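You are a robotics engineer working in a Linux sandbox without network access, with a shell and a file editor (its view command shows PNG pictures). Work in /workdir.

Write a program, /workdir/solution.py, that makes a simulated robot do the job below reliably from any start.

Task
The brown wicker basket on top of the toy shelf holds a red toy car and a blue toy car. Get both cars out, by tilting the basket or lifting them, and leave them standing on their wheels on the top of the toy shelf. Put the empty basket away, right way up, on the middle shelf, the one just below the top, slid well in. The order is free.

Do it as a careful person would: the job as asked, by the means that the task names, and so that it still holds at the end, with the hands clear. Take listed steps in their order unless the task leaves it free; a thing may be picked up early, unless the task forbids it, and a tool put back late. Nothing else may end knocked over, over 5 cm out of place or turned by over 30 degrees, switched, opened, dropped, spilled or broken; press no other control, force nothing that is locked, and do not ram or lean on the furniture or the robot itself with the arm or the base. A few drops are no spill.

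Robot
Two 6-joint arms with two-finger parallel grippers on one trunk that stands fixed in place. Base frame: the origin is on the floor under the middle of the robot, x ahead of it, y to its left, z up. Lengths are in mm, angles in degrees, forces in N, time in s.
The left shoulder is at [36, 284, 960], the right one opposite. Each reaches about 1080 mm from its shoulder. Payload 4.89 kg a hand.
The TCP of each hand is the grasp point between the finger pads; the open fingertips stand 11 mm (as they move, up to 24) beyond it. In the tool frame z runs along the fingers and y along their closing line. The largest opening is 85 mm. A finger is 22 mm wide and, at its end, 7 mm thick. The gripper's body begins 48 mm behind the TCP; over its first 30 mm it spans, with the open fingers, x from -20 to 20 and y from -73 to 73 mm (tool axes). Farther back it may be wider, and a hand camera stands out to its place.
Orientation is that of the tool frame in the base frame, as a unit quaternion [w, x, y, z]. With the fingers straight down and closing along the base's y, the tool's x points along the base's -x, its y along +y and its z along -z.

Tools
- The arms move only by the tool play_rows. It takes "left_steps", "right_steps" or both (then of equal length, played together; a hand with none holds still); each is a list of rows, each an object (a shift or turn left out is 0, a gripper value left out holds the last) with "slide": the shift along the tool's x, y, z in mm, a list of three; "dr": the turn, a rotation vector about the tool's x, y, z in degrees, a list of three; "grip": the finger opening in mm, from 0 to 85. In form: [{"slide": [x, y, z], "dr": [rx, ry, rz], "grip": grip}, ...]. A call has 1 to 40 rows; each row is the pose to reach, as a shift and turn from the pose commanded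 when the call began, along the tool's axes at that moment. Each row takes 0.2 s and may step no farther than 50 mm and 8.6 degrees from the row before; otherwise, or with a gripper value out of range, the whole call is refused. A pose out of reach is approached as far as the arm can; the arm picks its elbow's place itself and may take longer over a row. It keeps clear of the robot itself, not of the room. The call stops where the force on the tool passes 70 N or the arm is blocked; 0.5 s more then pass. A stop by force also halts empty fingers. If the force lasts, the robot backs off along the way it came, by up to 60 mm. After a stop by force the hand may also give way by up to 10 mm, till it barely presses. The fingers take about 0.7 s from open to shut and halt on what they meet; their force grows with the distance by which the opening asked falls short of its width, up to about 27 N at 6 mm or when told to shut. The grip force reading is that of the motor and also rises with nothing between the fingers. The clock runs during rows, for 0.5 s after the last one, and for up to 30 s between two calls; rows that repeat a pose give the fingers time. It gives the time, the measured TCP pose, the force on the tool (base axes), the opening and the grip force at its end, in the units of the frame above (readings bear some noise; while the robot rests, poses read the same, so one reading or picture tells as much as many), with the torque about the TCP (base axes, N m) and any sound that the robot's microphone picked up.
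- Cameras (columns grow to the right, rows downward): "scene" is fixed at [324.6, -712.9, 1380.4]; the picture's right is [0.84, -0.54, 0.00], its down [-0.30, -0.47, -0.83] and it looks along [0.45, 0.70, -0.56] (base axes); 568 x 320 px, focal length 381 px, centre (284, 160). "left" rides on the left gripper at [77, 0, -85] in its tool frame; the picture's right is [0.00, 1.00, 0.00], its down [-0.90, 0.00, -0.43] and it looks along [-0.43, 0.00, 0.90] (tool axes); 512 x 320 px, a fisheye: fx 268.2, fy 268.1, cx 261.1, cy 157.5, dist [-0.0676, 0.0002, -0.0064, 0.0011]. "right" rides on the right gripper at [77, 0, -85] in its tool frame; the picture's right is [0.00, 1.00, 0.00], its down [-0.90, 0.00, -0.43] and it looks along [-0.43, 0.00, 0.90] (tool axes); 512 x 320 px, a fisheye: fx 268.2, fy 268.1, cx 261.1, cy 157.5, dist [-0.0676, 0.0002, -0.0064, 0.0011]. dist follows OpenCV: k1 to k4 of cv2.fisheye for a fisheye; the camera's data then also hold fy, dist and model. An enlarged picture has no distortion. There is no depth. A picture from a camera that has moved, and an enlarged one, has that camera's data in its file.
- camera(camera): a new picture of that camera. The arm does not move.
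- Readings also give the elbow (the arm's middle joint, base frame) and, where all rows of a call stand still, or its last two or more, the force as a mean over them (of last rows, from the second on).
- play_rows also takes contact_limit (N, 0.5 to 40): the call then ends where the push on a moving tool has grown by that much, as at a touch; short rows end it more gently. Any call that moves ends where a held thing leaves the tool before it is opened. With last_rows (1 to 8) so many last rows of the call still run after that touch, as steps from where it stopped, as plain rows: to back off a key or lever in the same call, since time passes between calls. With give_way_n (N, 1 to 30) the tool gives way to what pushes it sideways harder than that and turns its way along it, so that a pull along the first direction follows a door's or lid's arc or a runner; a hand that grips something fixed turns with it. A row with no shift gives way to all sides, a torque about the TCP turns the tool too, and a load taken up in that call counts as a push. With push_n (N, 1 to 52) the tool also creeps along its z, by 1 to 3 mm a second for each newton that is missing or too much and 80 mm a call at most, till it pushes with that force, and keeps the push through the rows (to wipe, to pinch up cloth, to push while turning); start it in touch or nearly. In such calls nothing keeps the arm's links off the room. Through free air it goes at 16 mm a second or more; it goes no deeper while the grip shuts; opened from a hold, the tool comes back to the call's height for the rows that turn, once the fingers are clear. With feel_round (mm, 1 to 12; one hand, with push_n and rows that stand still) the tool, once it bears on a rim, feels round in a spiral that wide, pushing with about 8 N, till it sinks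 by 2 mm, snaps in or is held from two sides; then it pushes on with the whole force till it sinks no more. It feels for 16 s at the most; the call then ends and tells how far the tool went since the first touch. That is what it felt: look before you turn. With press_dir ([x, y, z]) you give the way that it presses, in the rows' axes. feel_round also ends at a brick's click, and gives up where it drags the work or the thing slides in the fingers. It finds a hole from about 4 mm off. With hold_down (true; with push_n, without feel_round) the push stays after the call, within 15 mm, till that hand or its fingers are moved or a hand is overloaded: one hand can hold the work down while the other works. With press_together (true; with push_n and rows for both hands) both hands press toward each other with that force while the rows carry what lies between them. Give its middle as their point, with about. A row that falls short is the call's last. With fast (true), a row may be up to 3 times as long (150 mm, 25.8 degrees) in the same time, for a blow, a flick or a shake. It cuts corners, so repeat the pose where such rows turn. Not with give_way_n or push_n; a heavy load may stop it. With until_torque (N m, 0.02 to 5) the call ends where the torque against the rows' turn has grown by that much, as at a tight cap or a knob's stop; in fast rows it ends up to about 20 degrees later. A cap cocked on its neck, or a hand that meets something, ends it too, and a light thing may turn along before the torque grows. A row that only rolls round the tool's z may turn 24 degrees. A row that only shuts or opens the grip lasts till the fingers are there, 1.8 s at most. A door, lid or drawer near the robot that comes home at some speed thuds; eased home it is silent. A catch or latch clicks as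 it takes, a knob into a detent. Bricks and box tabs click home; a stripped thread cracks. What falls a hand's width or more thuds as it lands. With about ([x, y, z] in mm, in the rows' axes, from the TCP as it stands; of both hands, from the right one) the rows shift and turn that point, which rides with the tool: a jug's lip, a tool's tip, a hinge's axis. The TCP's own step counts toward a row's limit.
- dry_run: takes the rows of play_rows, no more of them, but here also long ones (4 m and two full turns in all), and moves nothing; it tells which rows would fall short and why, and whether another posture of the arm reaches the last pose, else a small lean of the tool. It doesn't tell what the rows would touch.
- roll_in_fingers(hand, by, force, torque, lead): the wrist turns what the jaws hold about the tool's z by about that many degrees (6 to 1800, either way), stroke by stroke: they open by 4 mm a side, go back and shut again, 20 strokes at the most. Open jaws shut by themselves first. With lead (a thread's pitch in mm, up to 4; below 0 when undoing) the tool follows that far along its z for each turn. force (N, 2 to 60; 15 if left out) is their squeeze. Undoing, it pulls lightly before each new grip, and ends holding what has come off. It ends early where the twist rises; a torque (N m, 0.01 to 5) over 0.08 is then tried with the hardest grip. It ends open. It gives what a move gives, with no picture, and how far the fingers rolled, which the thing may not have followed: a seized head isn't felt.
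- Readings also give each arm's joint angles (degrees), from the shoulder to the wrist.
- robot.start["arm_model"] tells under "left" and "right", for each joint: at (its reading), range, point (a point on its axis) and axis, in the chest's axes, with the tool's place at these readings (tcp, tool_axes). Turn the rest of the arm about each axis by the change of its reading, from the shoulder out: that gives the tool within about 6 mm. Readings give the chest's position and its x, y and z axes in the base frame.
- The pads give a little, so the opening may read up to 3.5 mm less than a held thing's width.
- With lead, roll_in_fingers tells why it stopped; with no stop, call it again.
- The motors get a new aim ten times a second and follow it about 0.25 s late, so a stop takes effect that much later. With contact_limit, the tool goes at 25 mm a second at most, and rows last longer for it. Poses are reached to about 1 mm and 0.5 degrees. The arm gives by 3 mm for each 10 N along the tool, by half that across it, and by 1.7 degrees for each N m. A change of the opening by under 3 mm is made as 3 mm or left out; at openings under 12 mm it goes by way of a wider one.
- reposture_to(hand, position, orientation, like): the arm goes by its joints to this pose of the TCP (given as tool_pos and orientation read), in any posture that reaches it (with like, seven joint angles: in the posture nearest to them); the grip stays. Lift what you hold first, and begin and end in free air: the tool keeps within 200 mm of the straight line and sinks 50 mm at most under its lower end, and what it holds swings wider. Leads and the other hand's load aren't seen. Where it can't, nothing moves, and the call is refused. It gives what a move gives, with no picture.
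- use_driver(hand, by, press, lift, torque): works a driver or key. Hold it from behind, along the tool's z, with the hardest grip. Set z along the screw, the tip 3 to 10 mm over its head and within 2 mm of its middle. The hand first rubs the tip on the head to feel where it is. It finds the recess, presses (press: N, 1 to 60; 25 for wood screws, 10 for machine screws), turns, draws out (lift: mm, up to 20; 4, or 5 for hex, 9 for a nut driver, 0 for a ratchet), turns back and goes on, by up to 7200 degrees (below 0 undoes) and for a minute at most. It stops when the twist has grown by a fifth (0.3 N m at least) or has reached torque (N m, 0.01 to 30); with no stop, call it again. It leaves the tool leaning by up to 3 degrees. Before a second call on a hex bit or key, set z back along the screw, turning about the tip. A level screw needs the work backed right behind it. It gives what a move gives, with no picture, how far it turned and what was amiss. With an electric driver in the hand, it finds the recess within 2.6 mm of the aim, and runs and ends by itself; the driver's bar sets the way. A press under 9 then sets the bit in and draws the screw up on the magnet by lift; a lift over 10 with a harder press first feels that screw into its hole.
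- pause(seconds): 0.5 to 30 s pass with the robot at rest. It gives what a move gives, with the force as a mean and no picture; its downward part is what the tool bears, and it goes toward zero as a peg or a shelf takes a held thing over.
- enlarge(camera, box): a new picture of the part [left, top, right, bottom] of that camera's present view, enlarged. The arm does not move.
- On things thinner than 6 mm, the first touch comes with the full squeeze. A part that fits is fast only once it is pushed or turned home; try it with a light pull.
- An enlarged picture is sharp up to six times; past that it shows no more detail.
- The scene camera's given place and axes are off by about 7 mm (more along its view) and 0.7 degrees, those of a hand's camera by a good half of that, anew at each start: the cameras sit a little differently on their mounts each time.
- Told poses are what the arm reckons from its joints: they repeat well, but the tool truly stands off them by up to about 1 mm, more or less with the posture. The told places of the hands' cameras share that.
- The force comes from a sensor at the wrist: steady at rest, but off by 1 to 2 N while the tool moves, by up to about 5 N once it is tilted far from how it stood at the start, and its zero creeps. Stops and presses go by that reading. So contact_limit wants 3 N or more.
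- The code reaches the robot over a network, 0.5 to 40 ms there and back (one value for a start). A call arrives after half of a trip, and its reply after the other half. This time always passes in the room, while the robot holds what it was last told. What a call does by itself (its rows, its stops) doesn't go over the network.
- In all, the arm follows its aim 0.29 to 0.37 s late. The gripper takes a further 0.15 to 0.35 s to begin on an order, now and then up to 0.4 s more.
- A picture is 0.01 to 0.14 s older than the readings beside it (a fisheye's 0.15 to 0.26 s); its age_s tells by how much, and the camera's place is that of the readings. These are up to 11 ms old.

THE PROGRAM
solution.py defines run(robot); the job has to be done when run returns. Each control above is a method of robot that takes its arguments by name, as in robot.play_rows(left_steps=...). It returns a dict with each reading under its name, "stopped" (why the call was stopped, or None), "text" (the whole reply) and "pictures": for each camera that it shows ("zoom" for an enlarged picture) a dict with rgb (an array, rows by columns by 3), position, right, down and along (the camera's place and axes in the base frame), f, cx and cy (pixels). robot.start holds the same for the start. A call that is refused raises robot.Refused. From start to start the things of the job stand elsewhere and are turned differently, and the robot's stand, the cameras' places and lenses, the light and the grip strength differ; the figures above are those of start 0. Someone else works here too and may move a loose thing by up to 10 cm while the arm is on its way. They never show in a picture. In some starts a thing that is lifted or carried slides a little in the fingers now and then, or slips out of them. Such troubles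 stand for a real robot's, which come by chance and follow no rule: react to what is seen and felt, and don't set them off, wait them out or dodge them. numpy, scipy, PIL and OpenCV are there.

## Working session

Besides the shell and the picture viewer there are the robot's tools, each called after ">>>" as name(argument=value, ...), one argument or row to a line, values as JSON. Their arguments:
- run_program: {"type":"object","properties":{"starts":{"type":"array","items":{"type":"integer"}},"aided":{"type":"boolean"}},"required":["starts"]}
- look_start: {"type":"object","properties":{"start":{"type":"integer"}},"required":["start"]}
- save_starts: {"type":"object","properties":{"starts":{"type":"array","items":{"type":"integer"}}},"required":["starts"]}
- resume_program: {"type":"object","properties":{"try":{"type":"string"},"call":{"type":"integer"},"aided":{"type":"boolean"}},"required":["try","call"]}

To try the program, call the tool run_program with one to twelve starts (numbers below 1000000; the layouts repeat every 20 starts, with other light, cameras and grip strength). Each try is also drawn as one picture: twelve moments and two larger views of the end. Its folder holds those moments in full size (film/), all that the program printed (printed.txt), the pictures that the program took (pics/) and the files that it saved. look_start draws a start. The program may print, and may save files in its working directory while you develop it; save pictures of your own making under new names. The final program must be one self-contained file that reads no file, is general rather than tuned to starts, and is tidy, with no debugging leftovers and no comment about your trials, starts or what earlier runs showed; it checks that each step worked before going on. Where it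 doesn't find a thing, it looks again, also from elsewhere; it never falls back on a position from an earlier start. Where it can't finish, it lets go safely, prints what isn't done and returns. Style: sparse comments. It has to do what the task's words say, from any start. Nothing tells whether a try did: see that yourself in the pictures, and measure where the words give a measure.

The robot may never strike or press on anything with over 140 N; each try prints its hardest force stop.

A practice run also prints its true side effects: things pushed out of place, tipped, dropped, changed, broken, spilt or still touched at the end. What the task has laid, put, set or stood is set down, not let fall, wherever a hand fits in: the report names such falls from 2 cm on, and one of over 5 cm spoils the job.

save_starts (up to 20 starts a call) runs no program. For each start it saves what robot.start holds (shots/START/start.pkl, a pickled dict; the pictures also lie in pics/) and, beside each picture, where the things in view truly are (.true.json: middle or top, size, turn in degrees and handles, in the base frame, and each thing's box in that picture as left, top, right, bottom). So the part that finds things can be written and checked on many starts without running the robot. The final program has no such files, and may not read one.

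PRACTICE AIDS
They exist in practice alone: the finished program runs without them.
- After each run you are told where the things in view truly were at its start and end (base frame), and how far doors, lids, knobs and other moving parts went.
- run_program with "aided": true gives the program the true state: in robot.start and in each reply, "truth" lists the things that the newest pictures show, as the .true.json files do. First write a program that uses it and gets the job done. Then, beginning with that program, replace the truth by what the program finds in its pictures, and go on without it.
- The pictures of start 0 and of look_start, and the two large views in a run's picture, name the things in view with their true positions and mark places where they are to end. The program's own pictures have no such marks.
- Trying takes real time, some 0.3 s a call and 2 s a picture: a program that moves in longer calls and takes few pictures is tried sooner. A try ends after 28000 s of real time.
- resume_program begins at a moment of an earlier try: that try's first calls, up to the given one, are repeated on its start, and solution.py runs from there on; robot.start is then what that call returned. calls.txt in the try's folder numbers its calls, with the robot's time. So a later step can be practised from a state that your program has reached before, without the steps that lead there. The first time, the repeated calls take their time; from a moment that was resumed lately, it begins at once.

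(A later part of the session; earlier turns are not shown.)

View /workdir/dev/m0.png

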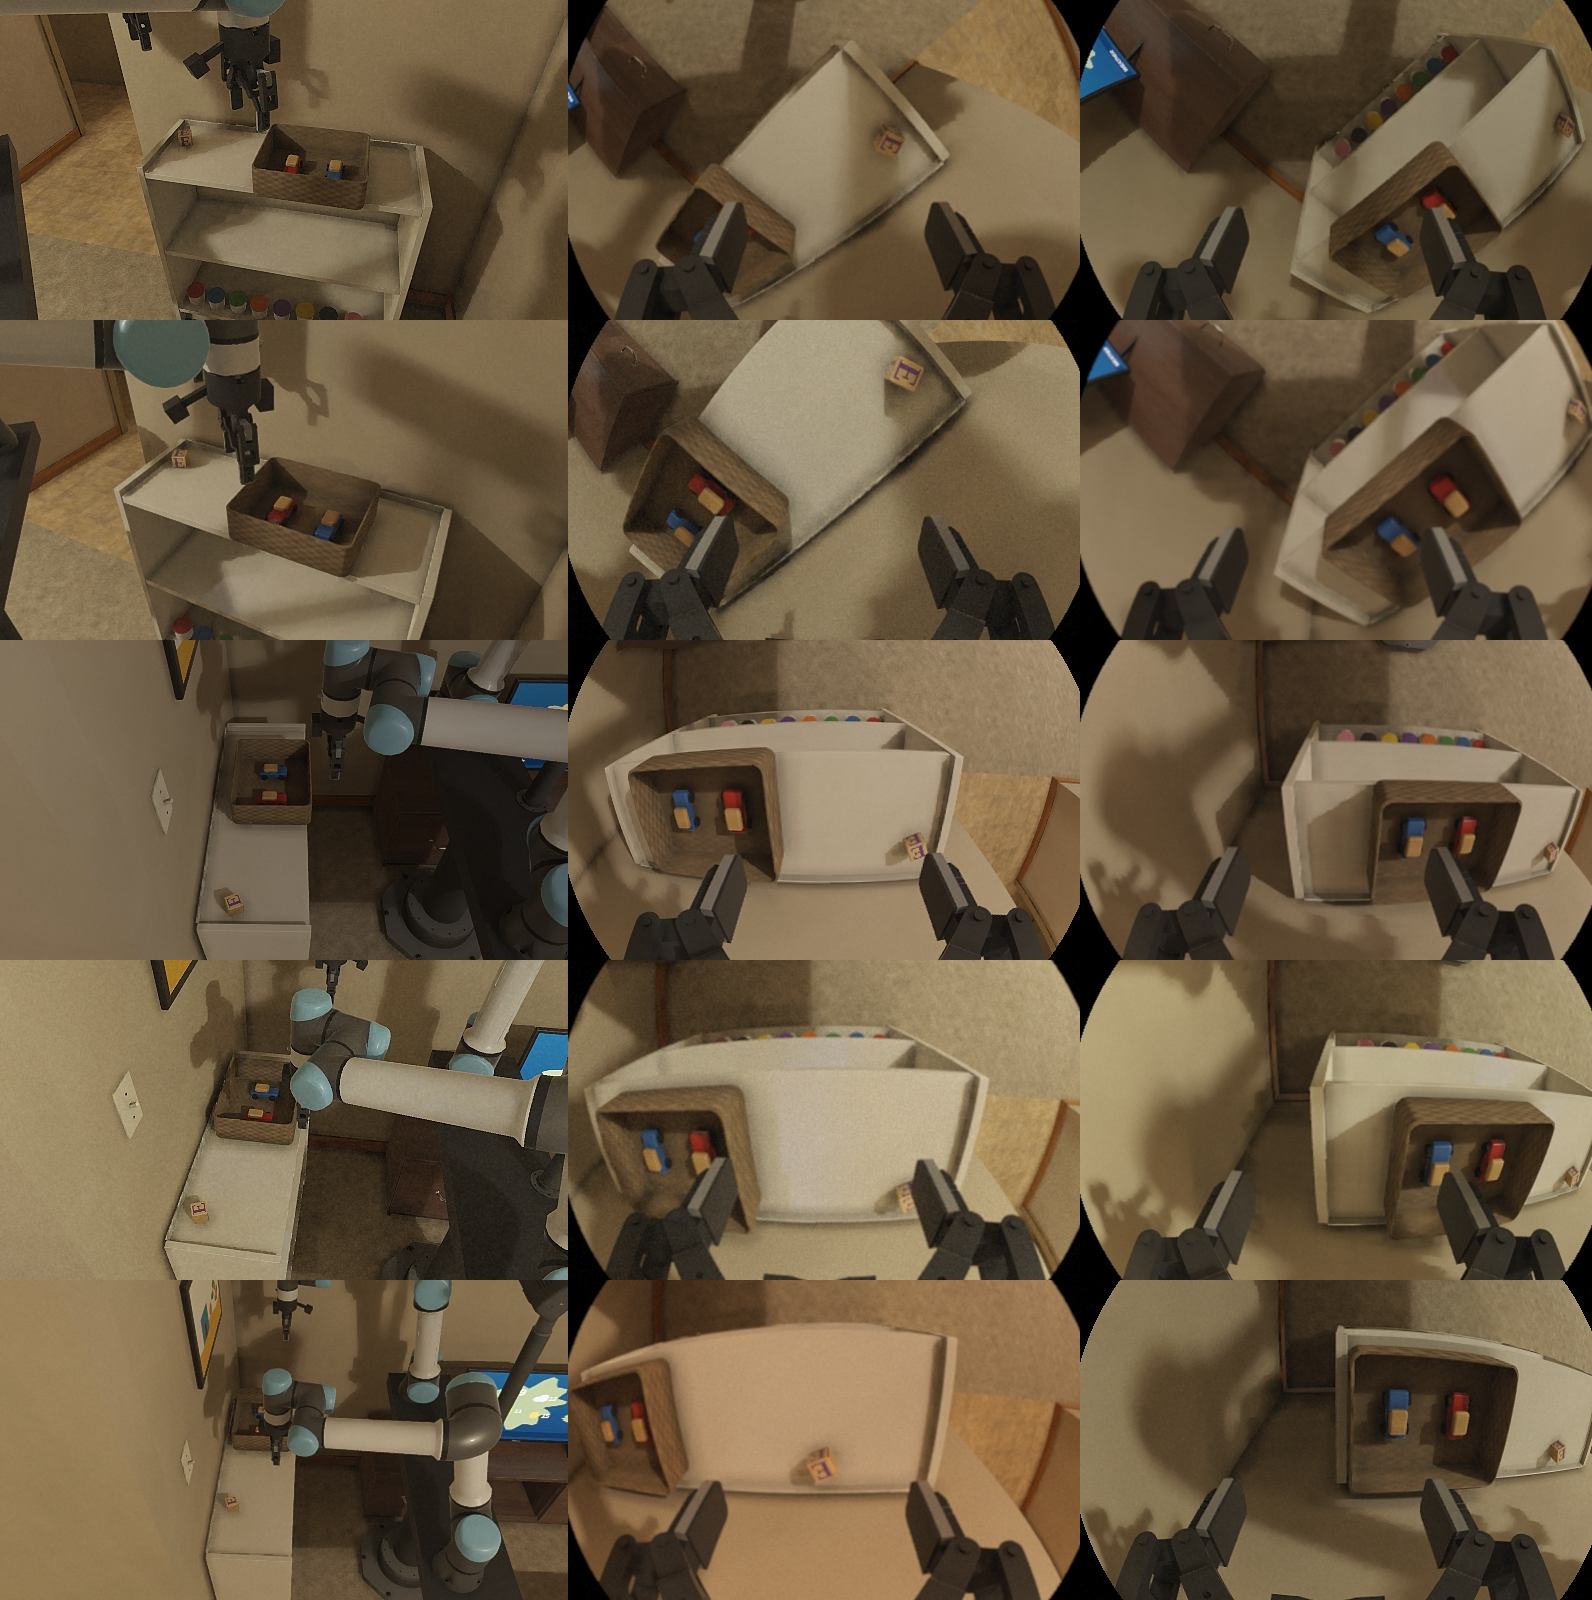

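View /workdir/dev/m1.png

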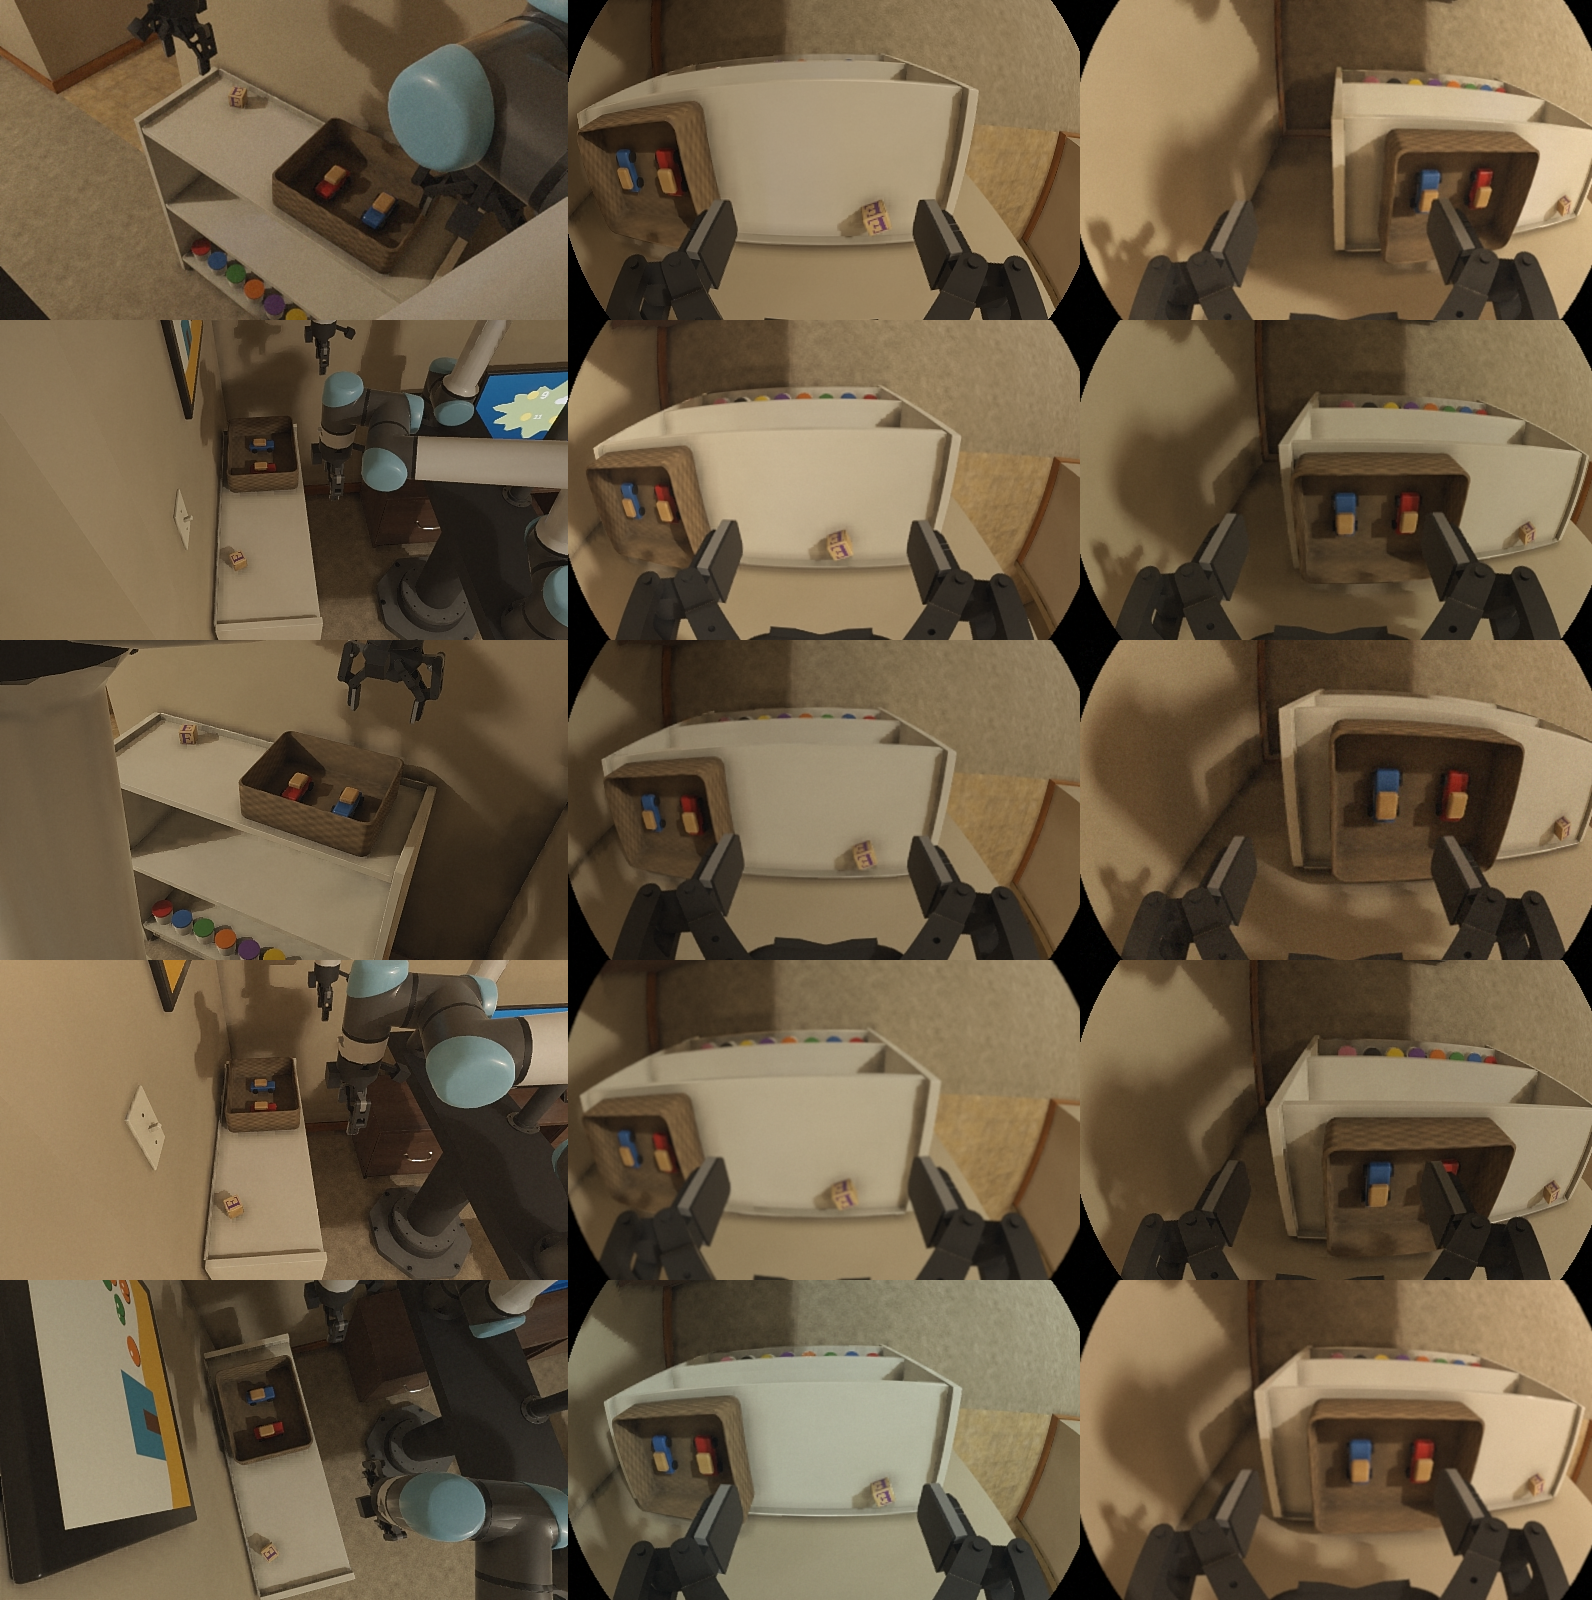

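View /workdir/dev/m2.png

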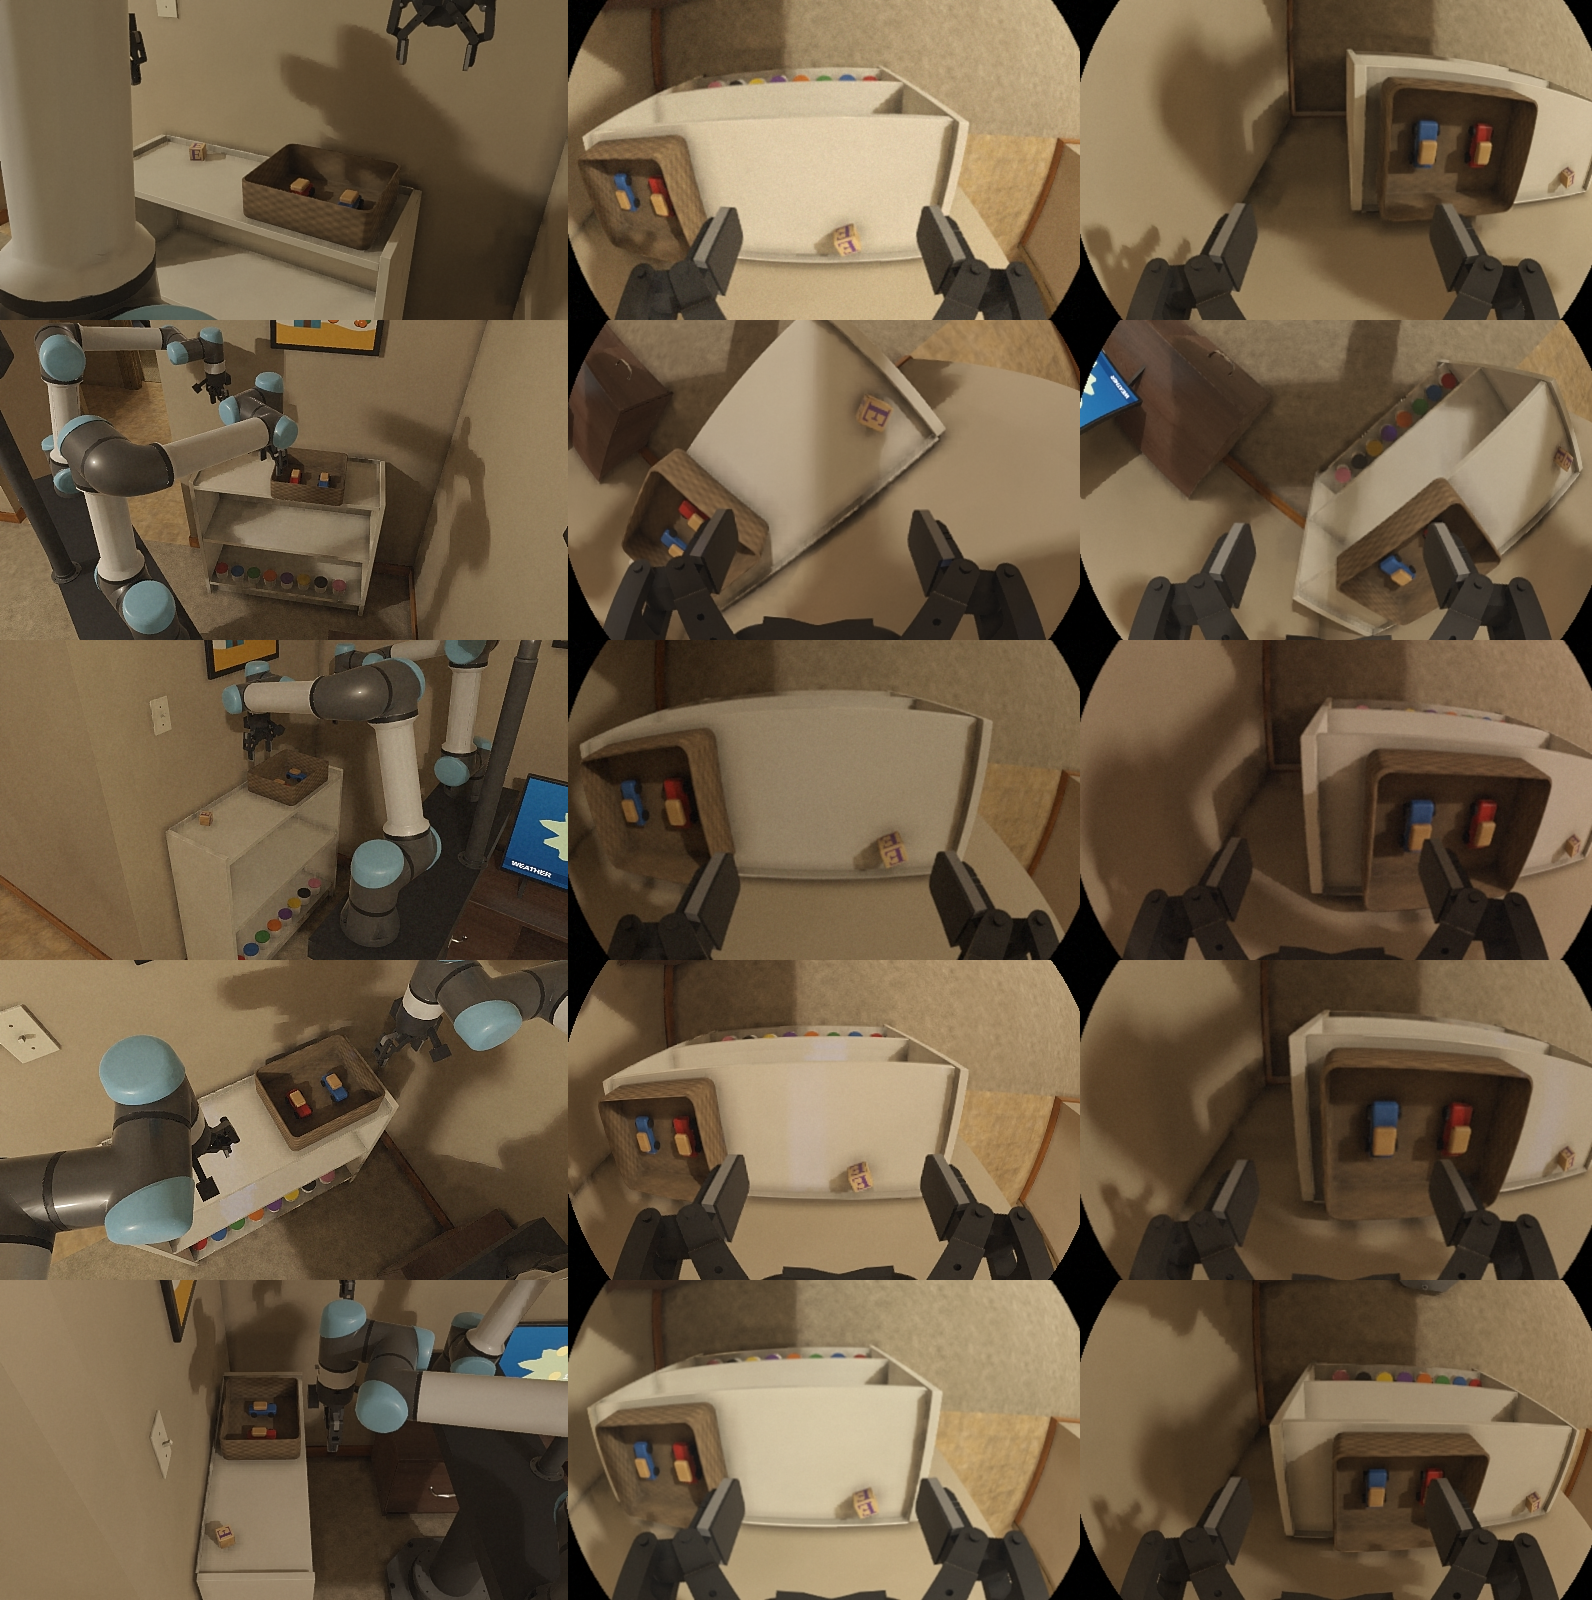

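View /workdir/dev/m3.png

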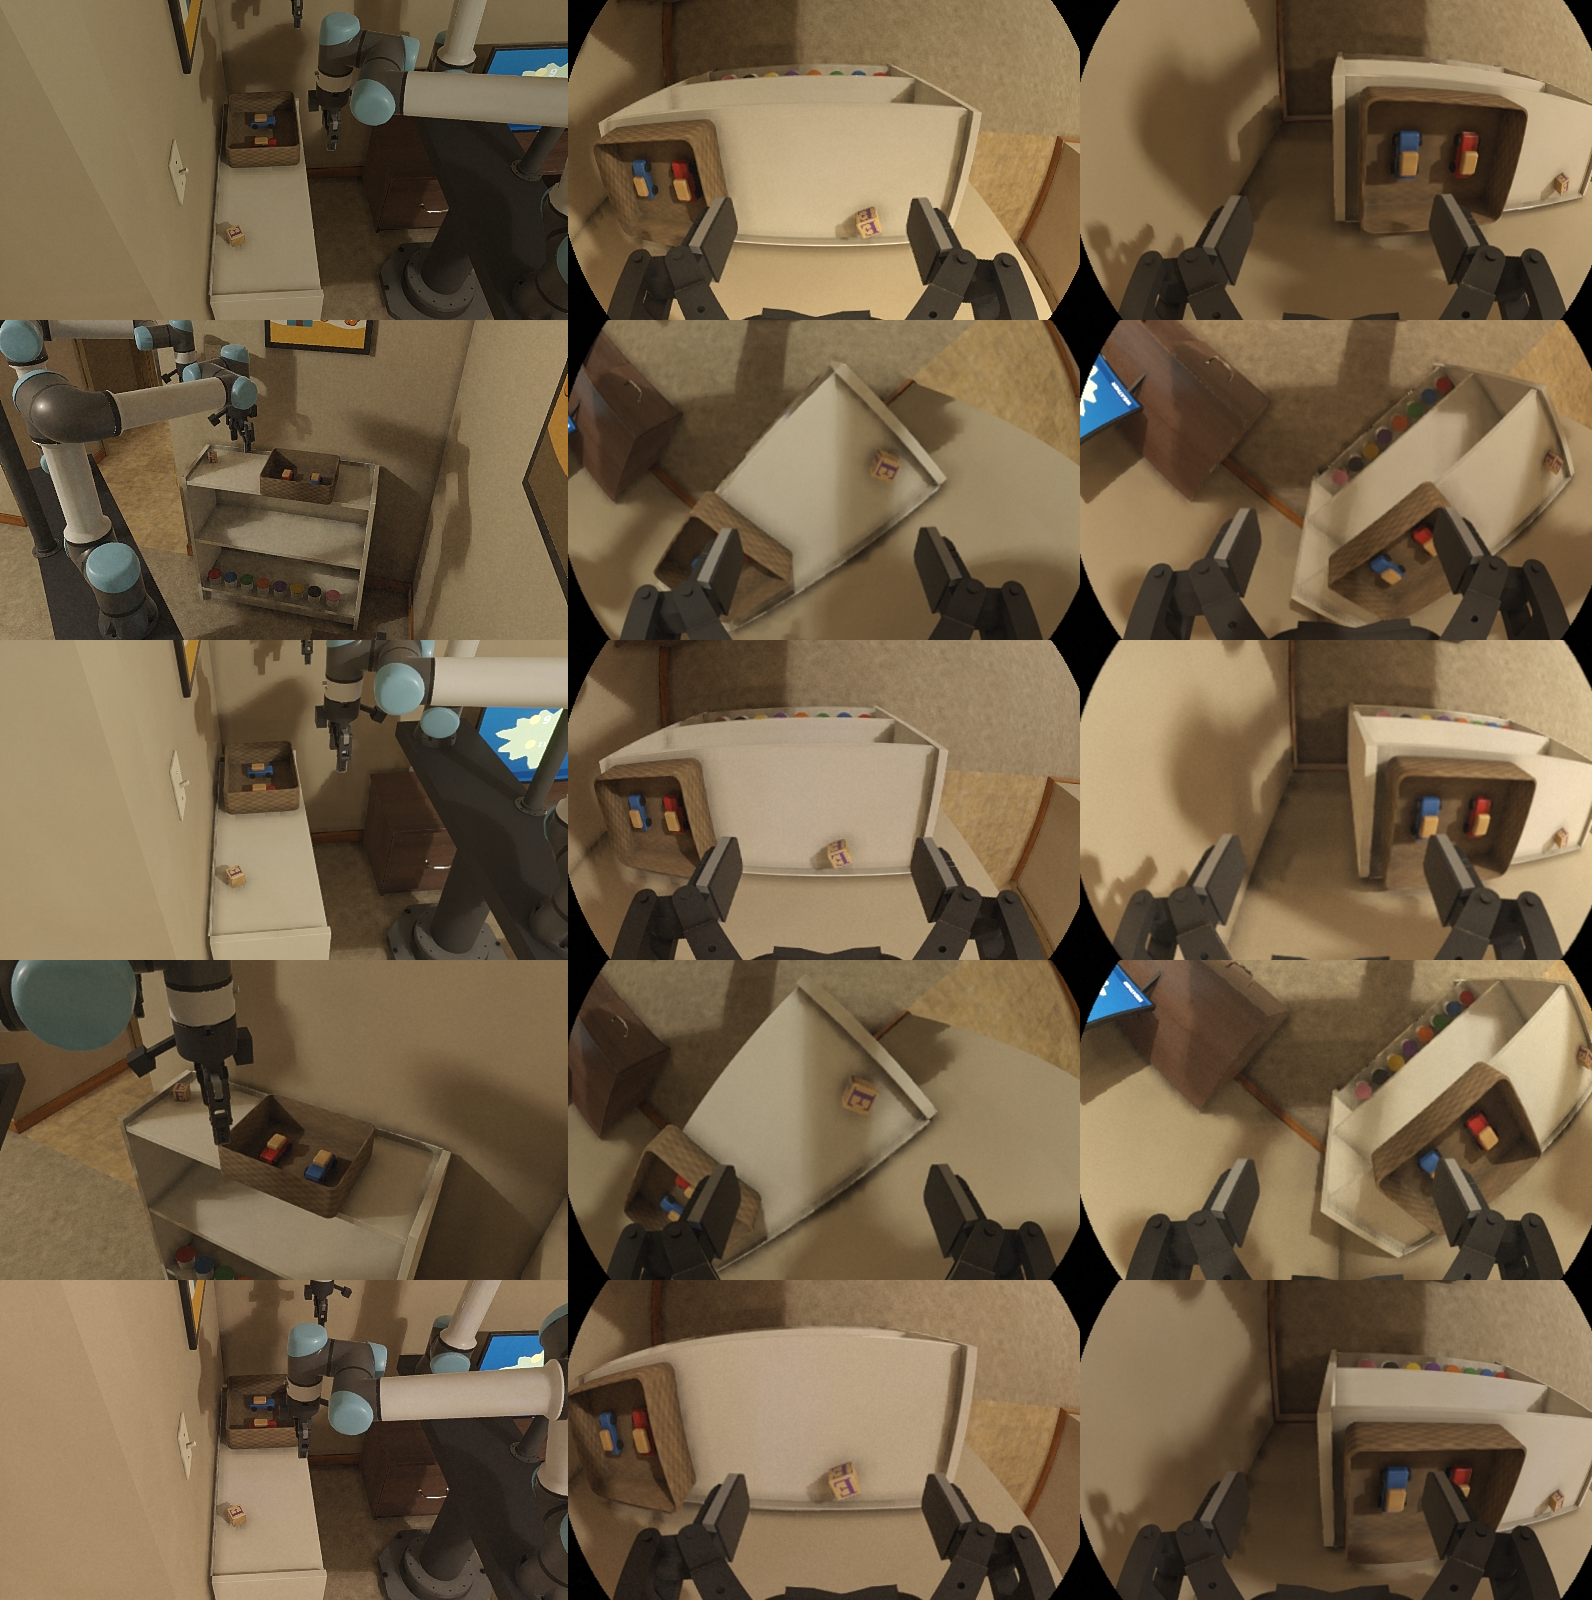

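```bash
cd /workdir; cat > dev/base.py <<'E'
import pickle
import numpy as np, cv2
from scipy.spatial.transform import Rotation as Rot

def rz(a): return Rot.from_euler('z', a, degrees=True).as_matrix()
def ry(a): return Rot.from_euler('y', a, degrees=True).as_matrix()
def rx(a): return Rot.from_euler('x', a, degrees=True).as_matrix()
DOWN = np.diag([-1., 1., -1.])
def ori(yaw, pitch=0., spin=0., roll=0.):
    return rz(yaw) @ rx(roll) @ ry(-pitch) @ rz(spin) @ DOWN

class Rig:
    def __init__(s, robot):
        s.robot = robot; s.r = robot.start; s.n = 0; s.log = []
        s.cmd = {h: s.pose(h) for h in ('left', 'right')}
    def pose(s, h):
        q = s.r[h + '_orientation']
        return np.array(s.r[h + '_tool_pos'], float), Rot.from_quat([q[1], q[2], q[3], q[0]]).as_matrix()
    def rows(s, h, path, grip=None):
        p0, R0 = s.cmd[h]; out = []
        for p, R in path:
            row = {'slide': (R0.T @ (p - p0)).tolist(), 'dr': Rot.from_matrix(R0.T @ R).as_rotvec(degrees=True).tolist()}
            if grip is not None: row['grip'] = grip
            out.append(row)
        return out
    def go(s, goals, grip=None, step=40., turn=7., tag='', **kw):
        n = 1
        for h, (p, R) in goals.items():
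            p0, R0 = s.cmd[h]
            n = max(n, int(np.ceil(np.linalg.norm(np.array(p) - p0) / step)), int(np.ceil(np.degrees(Rot.from_matrix(R0.T @ R).magnitude()) / turn)))
        paths = {}
        for h, (p, R) in goals.items():
            p0, R0 = s.cmd[h]; rv = Rot.from_matrix(R0.T @ R).as_rotvec()
            paths[h] = [(p0 + (np.array(p) - p0) * k / n, R0 @ Rot.from_rotvec(rv * k / n).as_matrix()) for k in range(1, n + 1)]
        for i in range(0, n, 40):
            s.r = s.robot.play_rows(**{h + '_steps': s.rows(h, paths[h][i:i + 40], grip) for h in paths}, **kw)
            for h in paths:
                s.cmd[h] = paths[h][i:i + 40][-1]
                err = s.pose(h)[0] - s.cmd[h][0]
                ang = np.degrees(Rot.from_matrix(s.pose(h)[1].T @ s.cmd[h][1]).magnitude())
                print(tag, h, 't', s.r['t'], 'pos', s.r[h + '_tool_pos'], 'err', err.round(1), round(ang, 2), 'F', s.r[h + '_wrist_force'], 'T', s.r[h + '_ft_torque'], 'open', s.r[h + '_opening'], s.r[h + '_gripper_force'], 'q', s.r[h + '_joint angles'], 'stop', s.r['stopped'])
                if s.r['stopped'] or np.linalg.norm(err) > 8: s.cmd[h] = s.pose(h)
            if s.r['stopped']: break
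        return s.r
    def grip(s, hands, g, tag=''):
        return s.go({h: s.cmd[h] for h in hands}, grip=g, tag=tag)
    def shot(s, cam, box=None, name=None):
        r = s.robot.enlarge(camera=cam, box=box) if box else s.robot.camera(camera=cam)
        pic = r['pictures']['zoom' if box else cam]
        pickle.dump({'pic': pic, 'truth': r.get('truth'), 'state': {k: v for k, v in r.items() if k not in ('pictures',)}}, open((name or f'shot{s.n:02d}') + '.pkl', 'wb'))
        s.n += 1
        return pic
def thing(truth, name):
    return [t for t in (truth['things'] if isinstance(truth, dict) else truth) if name in t['name']]
E
cat > dev/e1.py <<'E'
def run(robot):
    g = Rig(robot)
    print(robot.start.keys()); print(robot.start['truth'])
    sh = thing(robot.start['truth'], 'top shelf')[0]
    b = thing(robot.start['truth'], 'basket')[0]
    yaw = sh['yaw'] + 90
    S = rz(yaw); o = np.array(sh['top'], float); c = np.array(b['centre'], float)
    W = lambda u, v, z: o + S @ np.array([u, v, z - 740.])
    bl = S.T @ (c - o)
    print('basket local', bl)
    r = g.go({'right': (W(bl[0] - 60, bl[1], 1000), ori(yaw, -10)), 'left': (W(-150, 260, 1050), ori(yaw))})
    print(r['text']); print(r.keys(), r['pictures'].keys())
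    g.shot('right'); g.shot('right', [128, 40, 384, 200]); g.shot('right', [180, 90, 340, 190]); g.shot('left'); g.shot('left', [256, 100, 512, 260])
    g.go({'right': (W(-260, bl[1], 900), ori(yaw, 20))})
    g.shot('right'); g.shot('right', [100, 60, 420, 260])
    g.go({'right': (W(-260, bl[1], 700), ori(yaw, 20))})
    g.shot('right'); g.shot('scene')
    g.go({'right': (W(-230, bl[1], 560), ori(yaw, 30))})
    g.shot('right'); g.shot('scene')
    g.go({'left': (W(-250, 330, 800), ori(yaw - 40, 30))})
    g.shot('left')
    r = robot.dry_run(right_steps=[{'slide': [0, 0, 900]}]); print(r['text']); print(r.keys())
E
cat dev/base.py dev/e1.py > solution.py
```

```text
(no output)
```

>>> run_program(
  starts=[12],
  aided=true,
)

```text
start 12: the program ran to its end; ended at 10 s after 18 calls; force stops 0; side effects: none; picture: runs/002_start12/film.png
truly, at the start (base frame, mm): toy car middle [720.0, -106.0, 766.0], turned -90.0 degrees; toy shelf top shelf top [725.0, 0.0, 740.0], turned -90.0 degrees; toy car middle [720.0, -226.0, 766.0], turned -90.0 degrees; apple basket middle [720.0, -166.0, 785.0], turned 0.0 degrees; toy shelf second shelf top [725.0, 0.0, 420.0], turned -90.0 degrees; letter block middle [806.0, 252.0, 760.0], turned -67.0 degrees
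truly, at the end (base frame, mm): toy car middle [720.0, -106.0, 766.0], turned -90.0 degrees; toy shelf top shelf top [725.0, 0.0, 740.0], turned -90.0 degrees; toy car middle [720.0, -226.0, 766.0], turned -90.0 degrees; apple basket middle [720.0, -166.0, 785.0], turned 0.0 degrees; toy shelf second shelf top [725.0, 0.0, 420.0], turned -90.0 degrees; letter block middle [806.0, 252.0, 760.0], turned -67.0 degrees
8, 92.3, 88.3, 10.3] stop None
 left t 2.6 pos [575.6, 259.0, 1050.0] err [ 0.6 -1.   0. ] 0.16 F [0.2, -0.4, -0.2] T [0.05, 0.01, 0.01] open 85.3 0.1 q [3.0, 5.7, 0.0, 97.7, 103.3, 90.0, 2.9] stop None
t: 2.6
left_tool_pos: [575.6, 259.0, 1050.0]
left_orientation: [-0.001, 0.001, 1.0, 0.0]
left_wrist_force: [0.2, -0.4, -0.2]
left_ft_torque: [0.05, 0.01, 0.01]
left_opening: 85.3
left_gripper_force: 0.1
left_joint angles: [3.0, 5.7, 0.0, 97.7, 103.3, 90.0, 2.9]
left_elbow: [102.1, 411.0, 1383.0]
right_tool_pos: [659.4, -165.4, 999.5]
right_orientation: [-0.087, 0.0, 0.996, -0.001]
right_wrist_force: [-0.2, 0.1, 0.2]
right_ft_torque: [-0.02, -0.01, 0.03]
right_opening: 85.3
right_gripper_force: 0.1
right_joint angles: [10.5, 27.4, 0.0, 74.8, 92.3, 88.3, 10.3]
right_elbow: [250.9, -378.0, 1336.9]
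left joints allow a turn about the tool's z of: [170.0, -170.0]
right joints allow a turn about the tool's z of: [160.0, -180.0]
chest position: [-0.0, 0.1, 960.0]
chest axes: [[1.0, 0.0, 0.0], [0.0, 1.0, 0.0], [0.0, 0.0, 1.0]]
dict_keys(['stopped', 'text', 't', 'left_tool_pos', 'left_orientation', 'left_wrist_force', 'left_ft_torque', 'left_opening', 'left_gripper_force', 'left_joint angles', 'left_elbow', 'right_tool_pos', 'right_orientation', 'right_wrist_force', 'right_ft_torque', 'right_opening', 'right_gripper_force', 'right_joint angles', 'right_elbow', "left joints allow a turn about the tool's z of", "right joints allow a turn about the tool's z of", 'chest position', 'chest axes', 'truth', 'pictures']) dict_keys([])
 right t 4.7 pos [465.0, -166.2, 900.3] err [ 0.  -0.2  0.3] 0.17 F [1.4, -0.5, 0.2] T [0.05, 0.17, 0.03] open 85.3 0.1 q [19.2, 3.8, 0.0, 133.7, 156.5, 96.6, 18.2] stop None
 right t 6.5 pos [464.8, -165.2, 700.2] err [-0.2  0.8  0.2] 0.12 F [0.1, -0.7, 0.6] T [0.04, 0.0, 0.05] open 85.3 0.0 q [19.4, 39.7, 0.0, 137.0, 195.6, 96.6, 18.3] stop None
 right t 8.0 pos [495.0, -165.7, 559.7] err [ 0.   0.3 -0.3] 0.23 F [0.6, -1.1, -0.1] T [0.09, 0.01, 0.07] open 85.3 0.1 q [19.7, 70.8, 0.0, 125.1, 224.2, 99.8, 17.3] stop None
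 left t 10.3 pos [475.2, 329.3, 799.6] err [ 0.2 -0.7 -0.4] 0.23 F [0.7, 1.0, 0.1] T [-0.14, 0.09, -0.04] open 85.3 0.1 q [-22.3, 16.3, 0.0, 152.2, 183.4, 63.6, -58.7] stop None
right hand would fall short: row 1 (row 1: joint 2 at its end (1 is at the shoulder); short by 542.0 mm and 0.0 degrees; no clear posture reaches the last pose from here)
dict_keys(['stopped', 'text', 'right hand would fall short', 'truth', 'pictures'])
```

```bash
cd /workdir; ls runs/002_start12 runs/002_start12/pics runs/002_start12/film; head -c 2500 runs/002_start12/printed.txt; cat runs/002_start12/calls.txt | cut -c1-150
cat > dev/mont.py <<'E'
import sys,pickle,glob
from PIL import Image, ImageDraw
def mont(files,out,cols=3,w=None):
    ims=[]
    for f in files:
        im=Image.fromarray(pickle.load(open(f,'rb'))['pic']['rgb']) if f.endswith('.pkl') else Image.open(f).convert('RGB')
        if w: im=im.resize((w,int(im.height*w/im.width)),Image.LANCZOS)
        ImageDraw.Draw(im).text((3,3),'/'.join(f.split('/')[-2:]),fill=(255,255,0))
        ims.append(im)
    W=max(i.width for i in ims);H=max(i.height for i in ims)
    M=Image.new('RGB',(W*cols,H*((len(ims)+cols-1)//cols)))
    for k,i in enumerate(ims): M.paste(i,(W*(k%cols),H*(k//cols)))
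    M.save(out); print(M.size,[i.size for i in ims][:12])
if __name__=='__main__':
    mont(sys.argv[3:],'/workdir/dev/v.png',int(sys.argv[1]),int(sys.argv[2]) or None)
E
python3 dev/mont.py 3 0 runs/002_start12/shot*.pkl
```

```text
runs/002_start12:
calls.txt
film
film.png
pics
printed.txt
shot00.pkl
shot01.pkl
shot02.pkl
shot03.pkl
shot04.pkl
shot05.pkl
shot06.pkl
shot07.pkl
shot08.pkl
shot09.pkl
shot10.pkl
shot11.pkl
solution.py

runs/002_start12/film:
00_0s.png
01_0s.png
02_6s.png
03_6s.png
04_6s.png
05_7s.png
06_7s.png
07_8s.png
08_8s.png
09_8s.png
10_10s.png
11_10s.png

runs/002_start12/pics:
000_left.json
000_left.png
000_right.json
000_right.png
000_scene.json
000_scene.png
002_right.json
002_right.png
003_zoom.json
003_zoom.png
004_zoom.json
004_zoom.png
005_left.json
005_left.png
006_zoom.json
006_zoom.png
008_right.json
008_right.png
009_zoom.json
009_zoom.png
012_right.json
012_right.png
013_scene.json
013_scene.png
015_right.json
015_right.png
016_scene.json
016_scene.png
018_left.json
018_left.png
dict_keys(['stopped', 'text', 't', 'left_tool_pos', 'left_orientation', 'left_wrist_force', 'left_ft_torque', 'left_opening', 'left_gripper_force', 'left_joint angles', 'left_elbow', 'right_tool_pos', 'right_orientation', 'right_wrist_force', 'right_ft_torque', 'right_opening', 'right_gripper_force', 'right_joint angles', 'right_elbow', 'chest position', 'chest axes', 'truth', 'pictures', 'arm_model'])
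[{'name': 'toy car', 'centre': [720.0, -106.0, 766.0], 'size': [50.0, 90.0, 40.0], 'yaw': -90.0, 'tilt': 0, 'foot_top_z': [746.0, 786.0]}, {'name': 'toy shelf top shelf', 'top': [725.0, 0.0, 740.0], 'size': [740.0, 260.0], 'yaw': -90.0}, {'name': 'toy car', 'centre': [720.0, -226.0, 766.0], 'size': [50.0, 90.0, 40.0], 'yaw': -90.0, 'tilt': 0, 'foot_top_z': [746.0, 786.0]}, {'name': 'apple basket', 'centre': [720.0, -166.0, 785.0], 'size': [240.0, 290.0, 90.0], 'yaw': 0.0, 'tilt': 0, 'foot_top_z': [740.0, 830.0]}, {'name': 'toy shelf second shelf', 'top': [725.0, 0.0, 420.0], 'size': [740.0, 260.0], 'yaw': -90.0}, {'name': 'letter block', 'centre': [806.0, 252.0, 760.0], 'size': [40.0, 40.0, 40.0], 'yaw': -67.0, 'tilt': 0, 'foot_top_z': [740.0, 780.0]}]
basket local [  -5. -166.   45.]
 right t 2.6 pos [659.4, -165.4, 999.5] err [-0.6  0.6 -0.5] 0.12 F [-0.2, 0.1, 0.2] T [-0.02, -0.01, 0.03] open 85.3 0.1 q [10.5, 27.4, 0.0, 74.8, 92.3, 88.3, 10.3] stop None
 left t 2.6 pos [575.6, 259.0, 1050.0] err [ 0.6 -1.   0. ] 0.16 F [0.2, -0.4, -0.2] T [0.05, 0.01, 0.01] open 85.3 0.1 q [3.0, 5.7, 0.0, 97.7, 103.3, 90.0, 2.9] stop None
t: 2.6
left_tool_pos: [575.6, 259.0, 1050.0]
left_orientation: [-0.001, 0.001, 1.0, 0.0]
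left_wrist_force: [0.2, -0.4, -0.2]
left_ft_torque: [0.05, 0.01, 0.01]
left_opening: 85.3
left_gripper_force: 0.1
left_joint angles: [3.0, 5.7, 0.0, 97.7, 103.3, 90.0, 2.9]
left_elbow: [102.1, 411.0, 1383.0]
right_tool_pos: [659.4, -165.4, 999.5]
right_orientation: [-0.087, 0.0, 0.996, -0.001]
right_wrist_force: [-0.2, 0.1, 0.2]
right_ft_torque: [-0.02, -0.01, 0.03]
right_opening: 85.3
right_gripper_force: 0.1
right_joint angles: [10.5, 27.4, 0.0, 74.8, 92.3, 88.3, 10.3]
right_elbow: [250.9, -378.0, 1336.9]
left joints allow a turn about the tool's z of: [170.0, -170.0]
right joints allow a turn about the tool's z of: [160.0, -180.0]
chest position: [-0.0, 0.1, 960.0]
chest axes: [[1.0, 0.0, 0.0], [0.0, 1.0, 0.0], [0.0, 0.0, 1.0]]
dict_keys(['stopped', 'text', 't', 'left_tool_pos', 'left_orientation', 'left_wrist_force', 'left_ft_torque', 'left_open1 2.6 s play_rows
2 2.6 s camera
3 2.6 s enlarge
4 2.7 s enlarge
5 2.7 s camera
6 2.7 s enlarge
7 4.7 s play_rows
8 4.8 s camera
9 4.8 s enlarge
10 6.5 s play_rows
11 6.5 s camera
12 6.5 s camera
13 8.0 s play_rows
14 8.0 s camera
15 8.1 s camera
16 10.3 s play_rows
17 10.3 s camera
18 10.4 s dry_run
(1704, 2048) [(512, 320), (512, 512), (512, 512), (512, 320), (512, 512), (512, 320), (512, 512), (512, 320), (568, 320), (512, 320), (568, 320), (512, 320)]
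```

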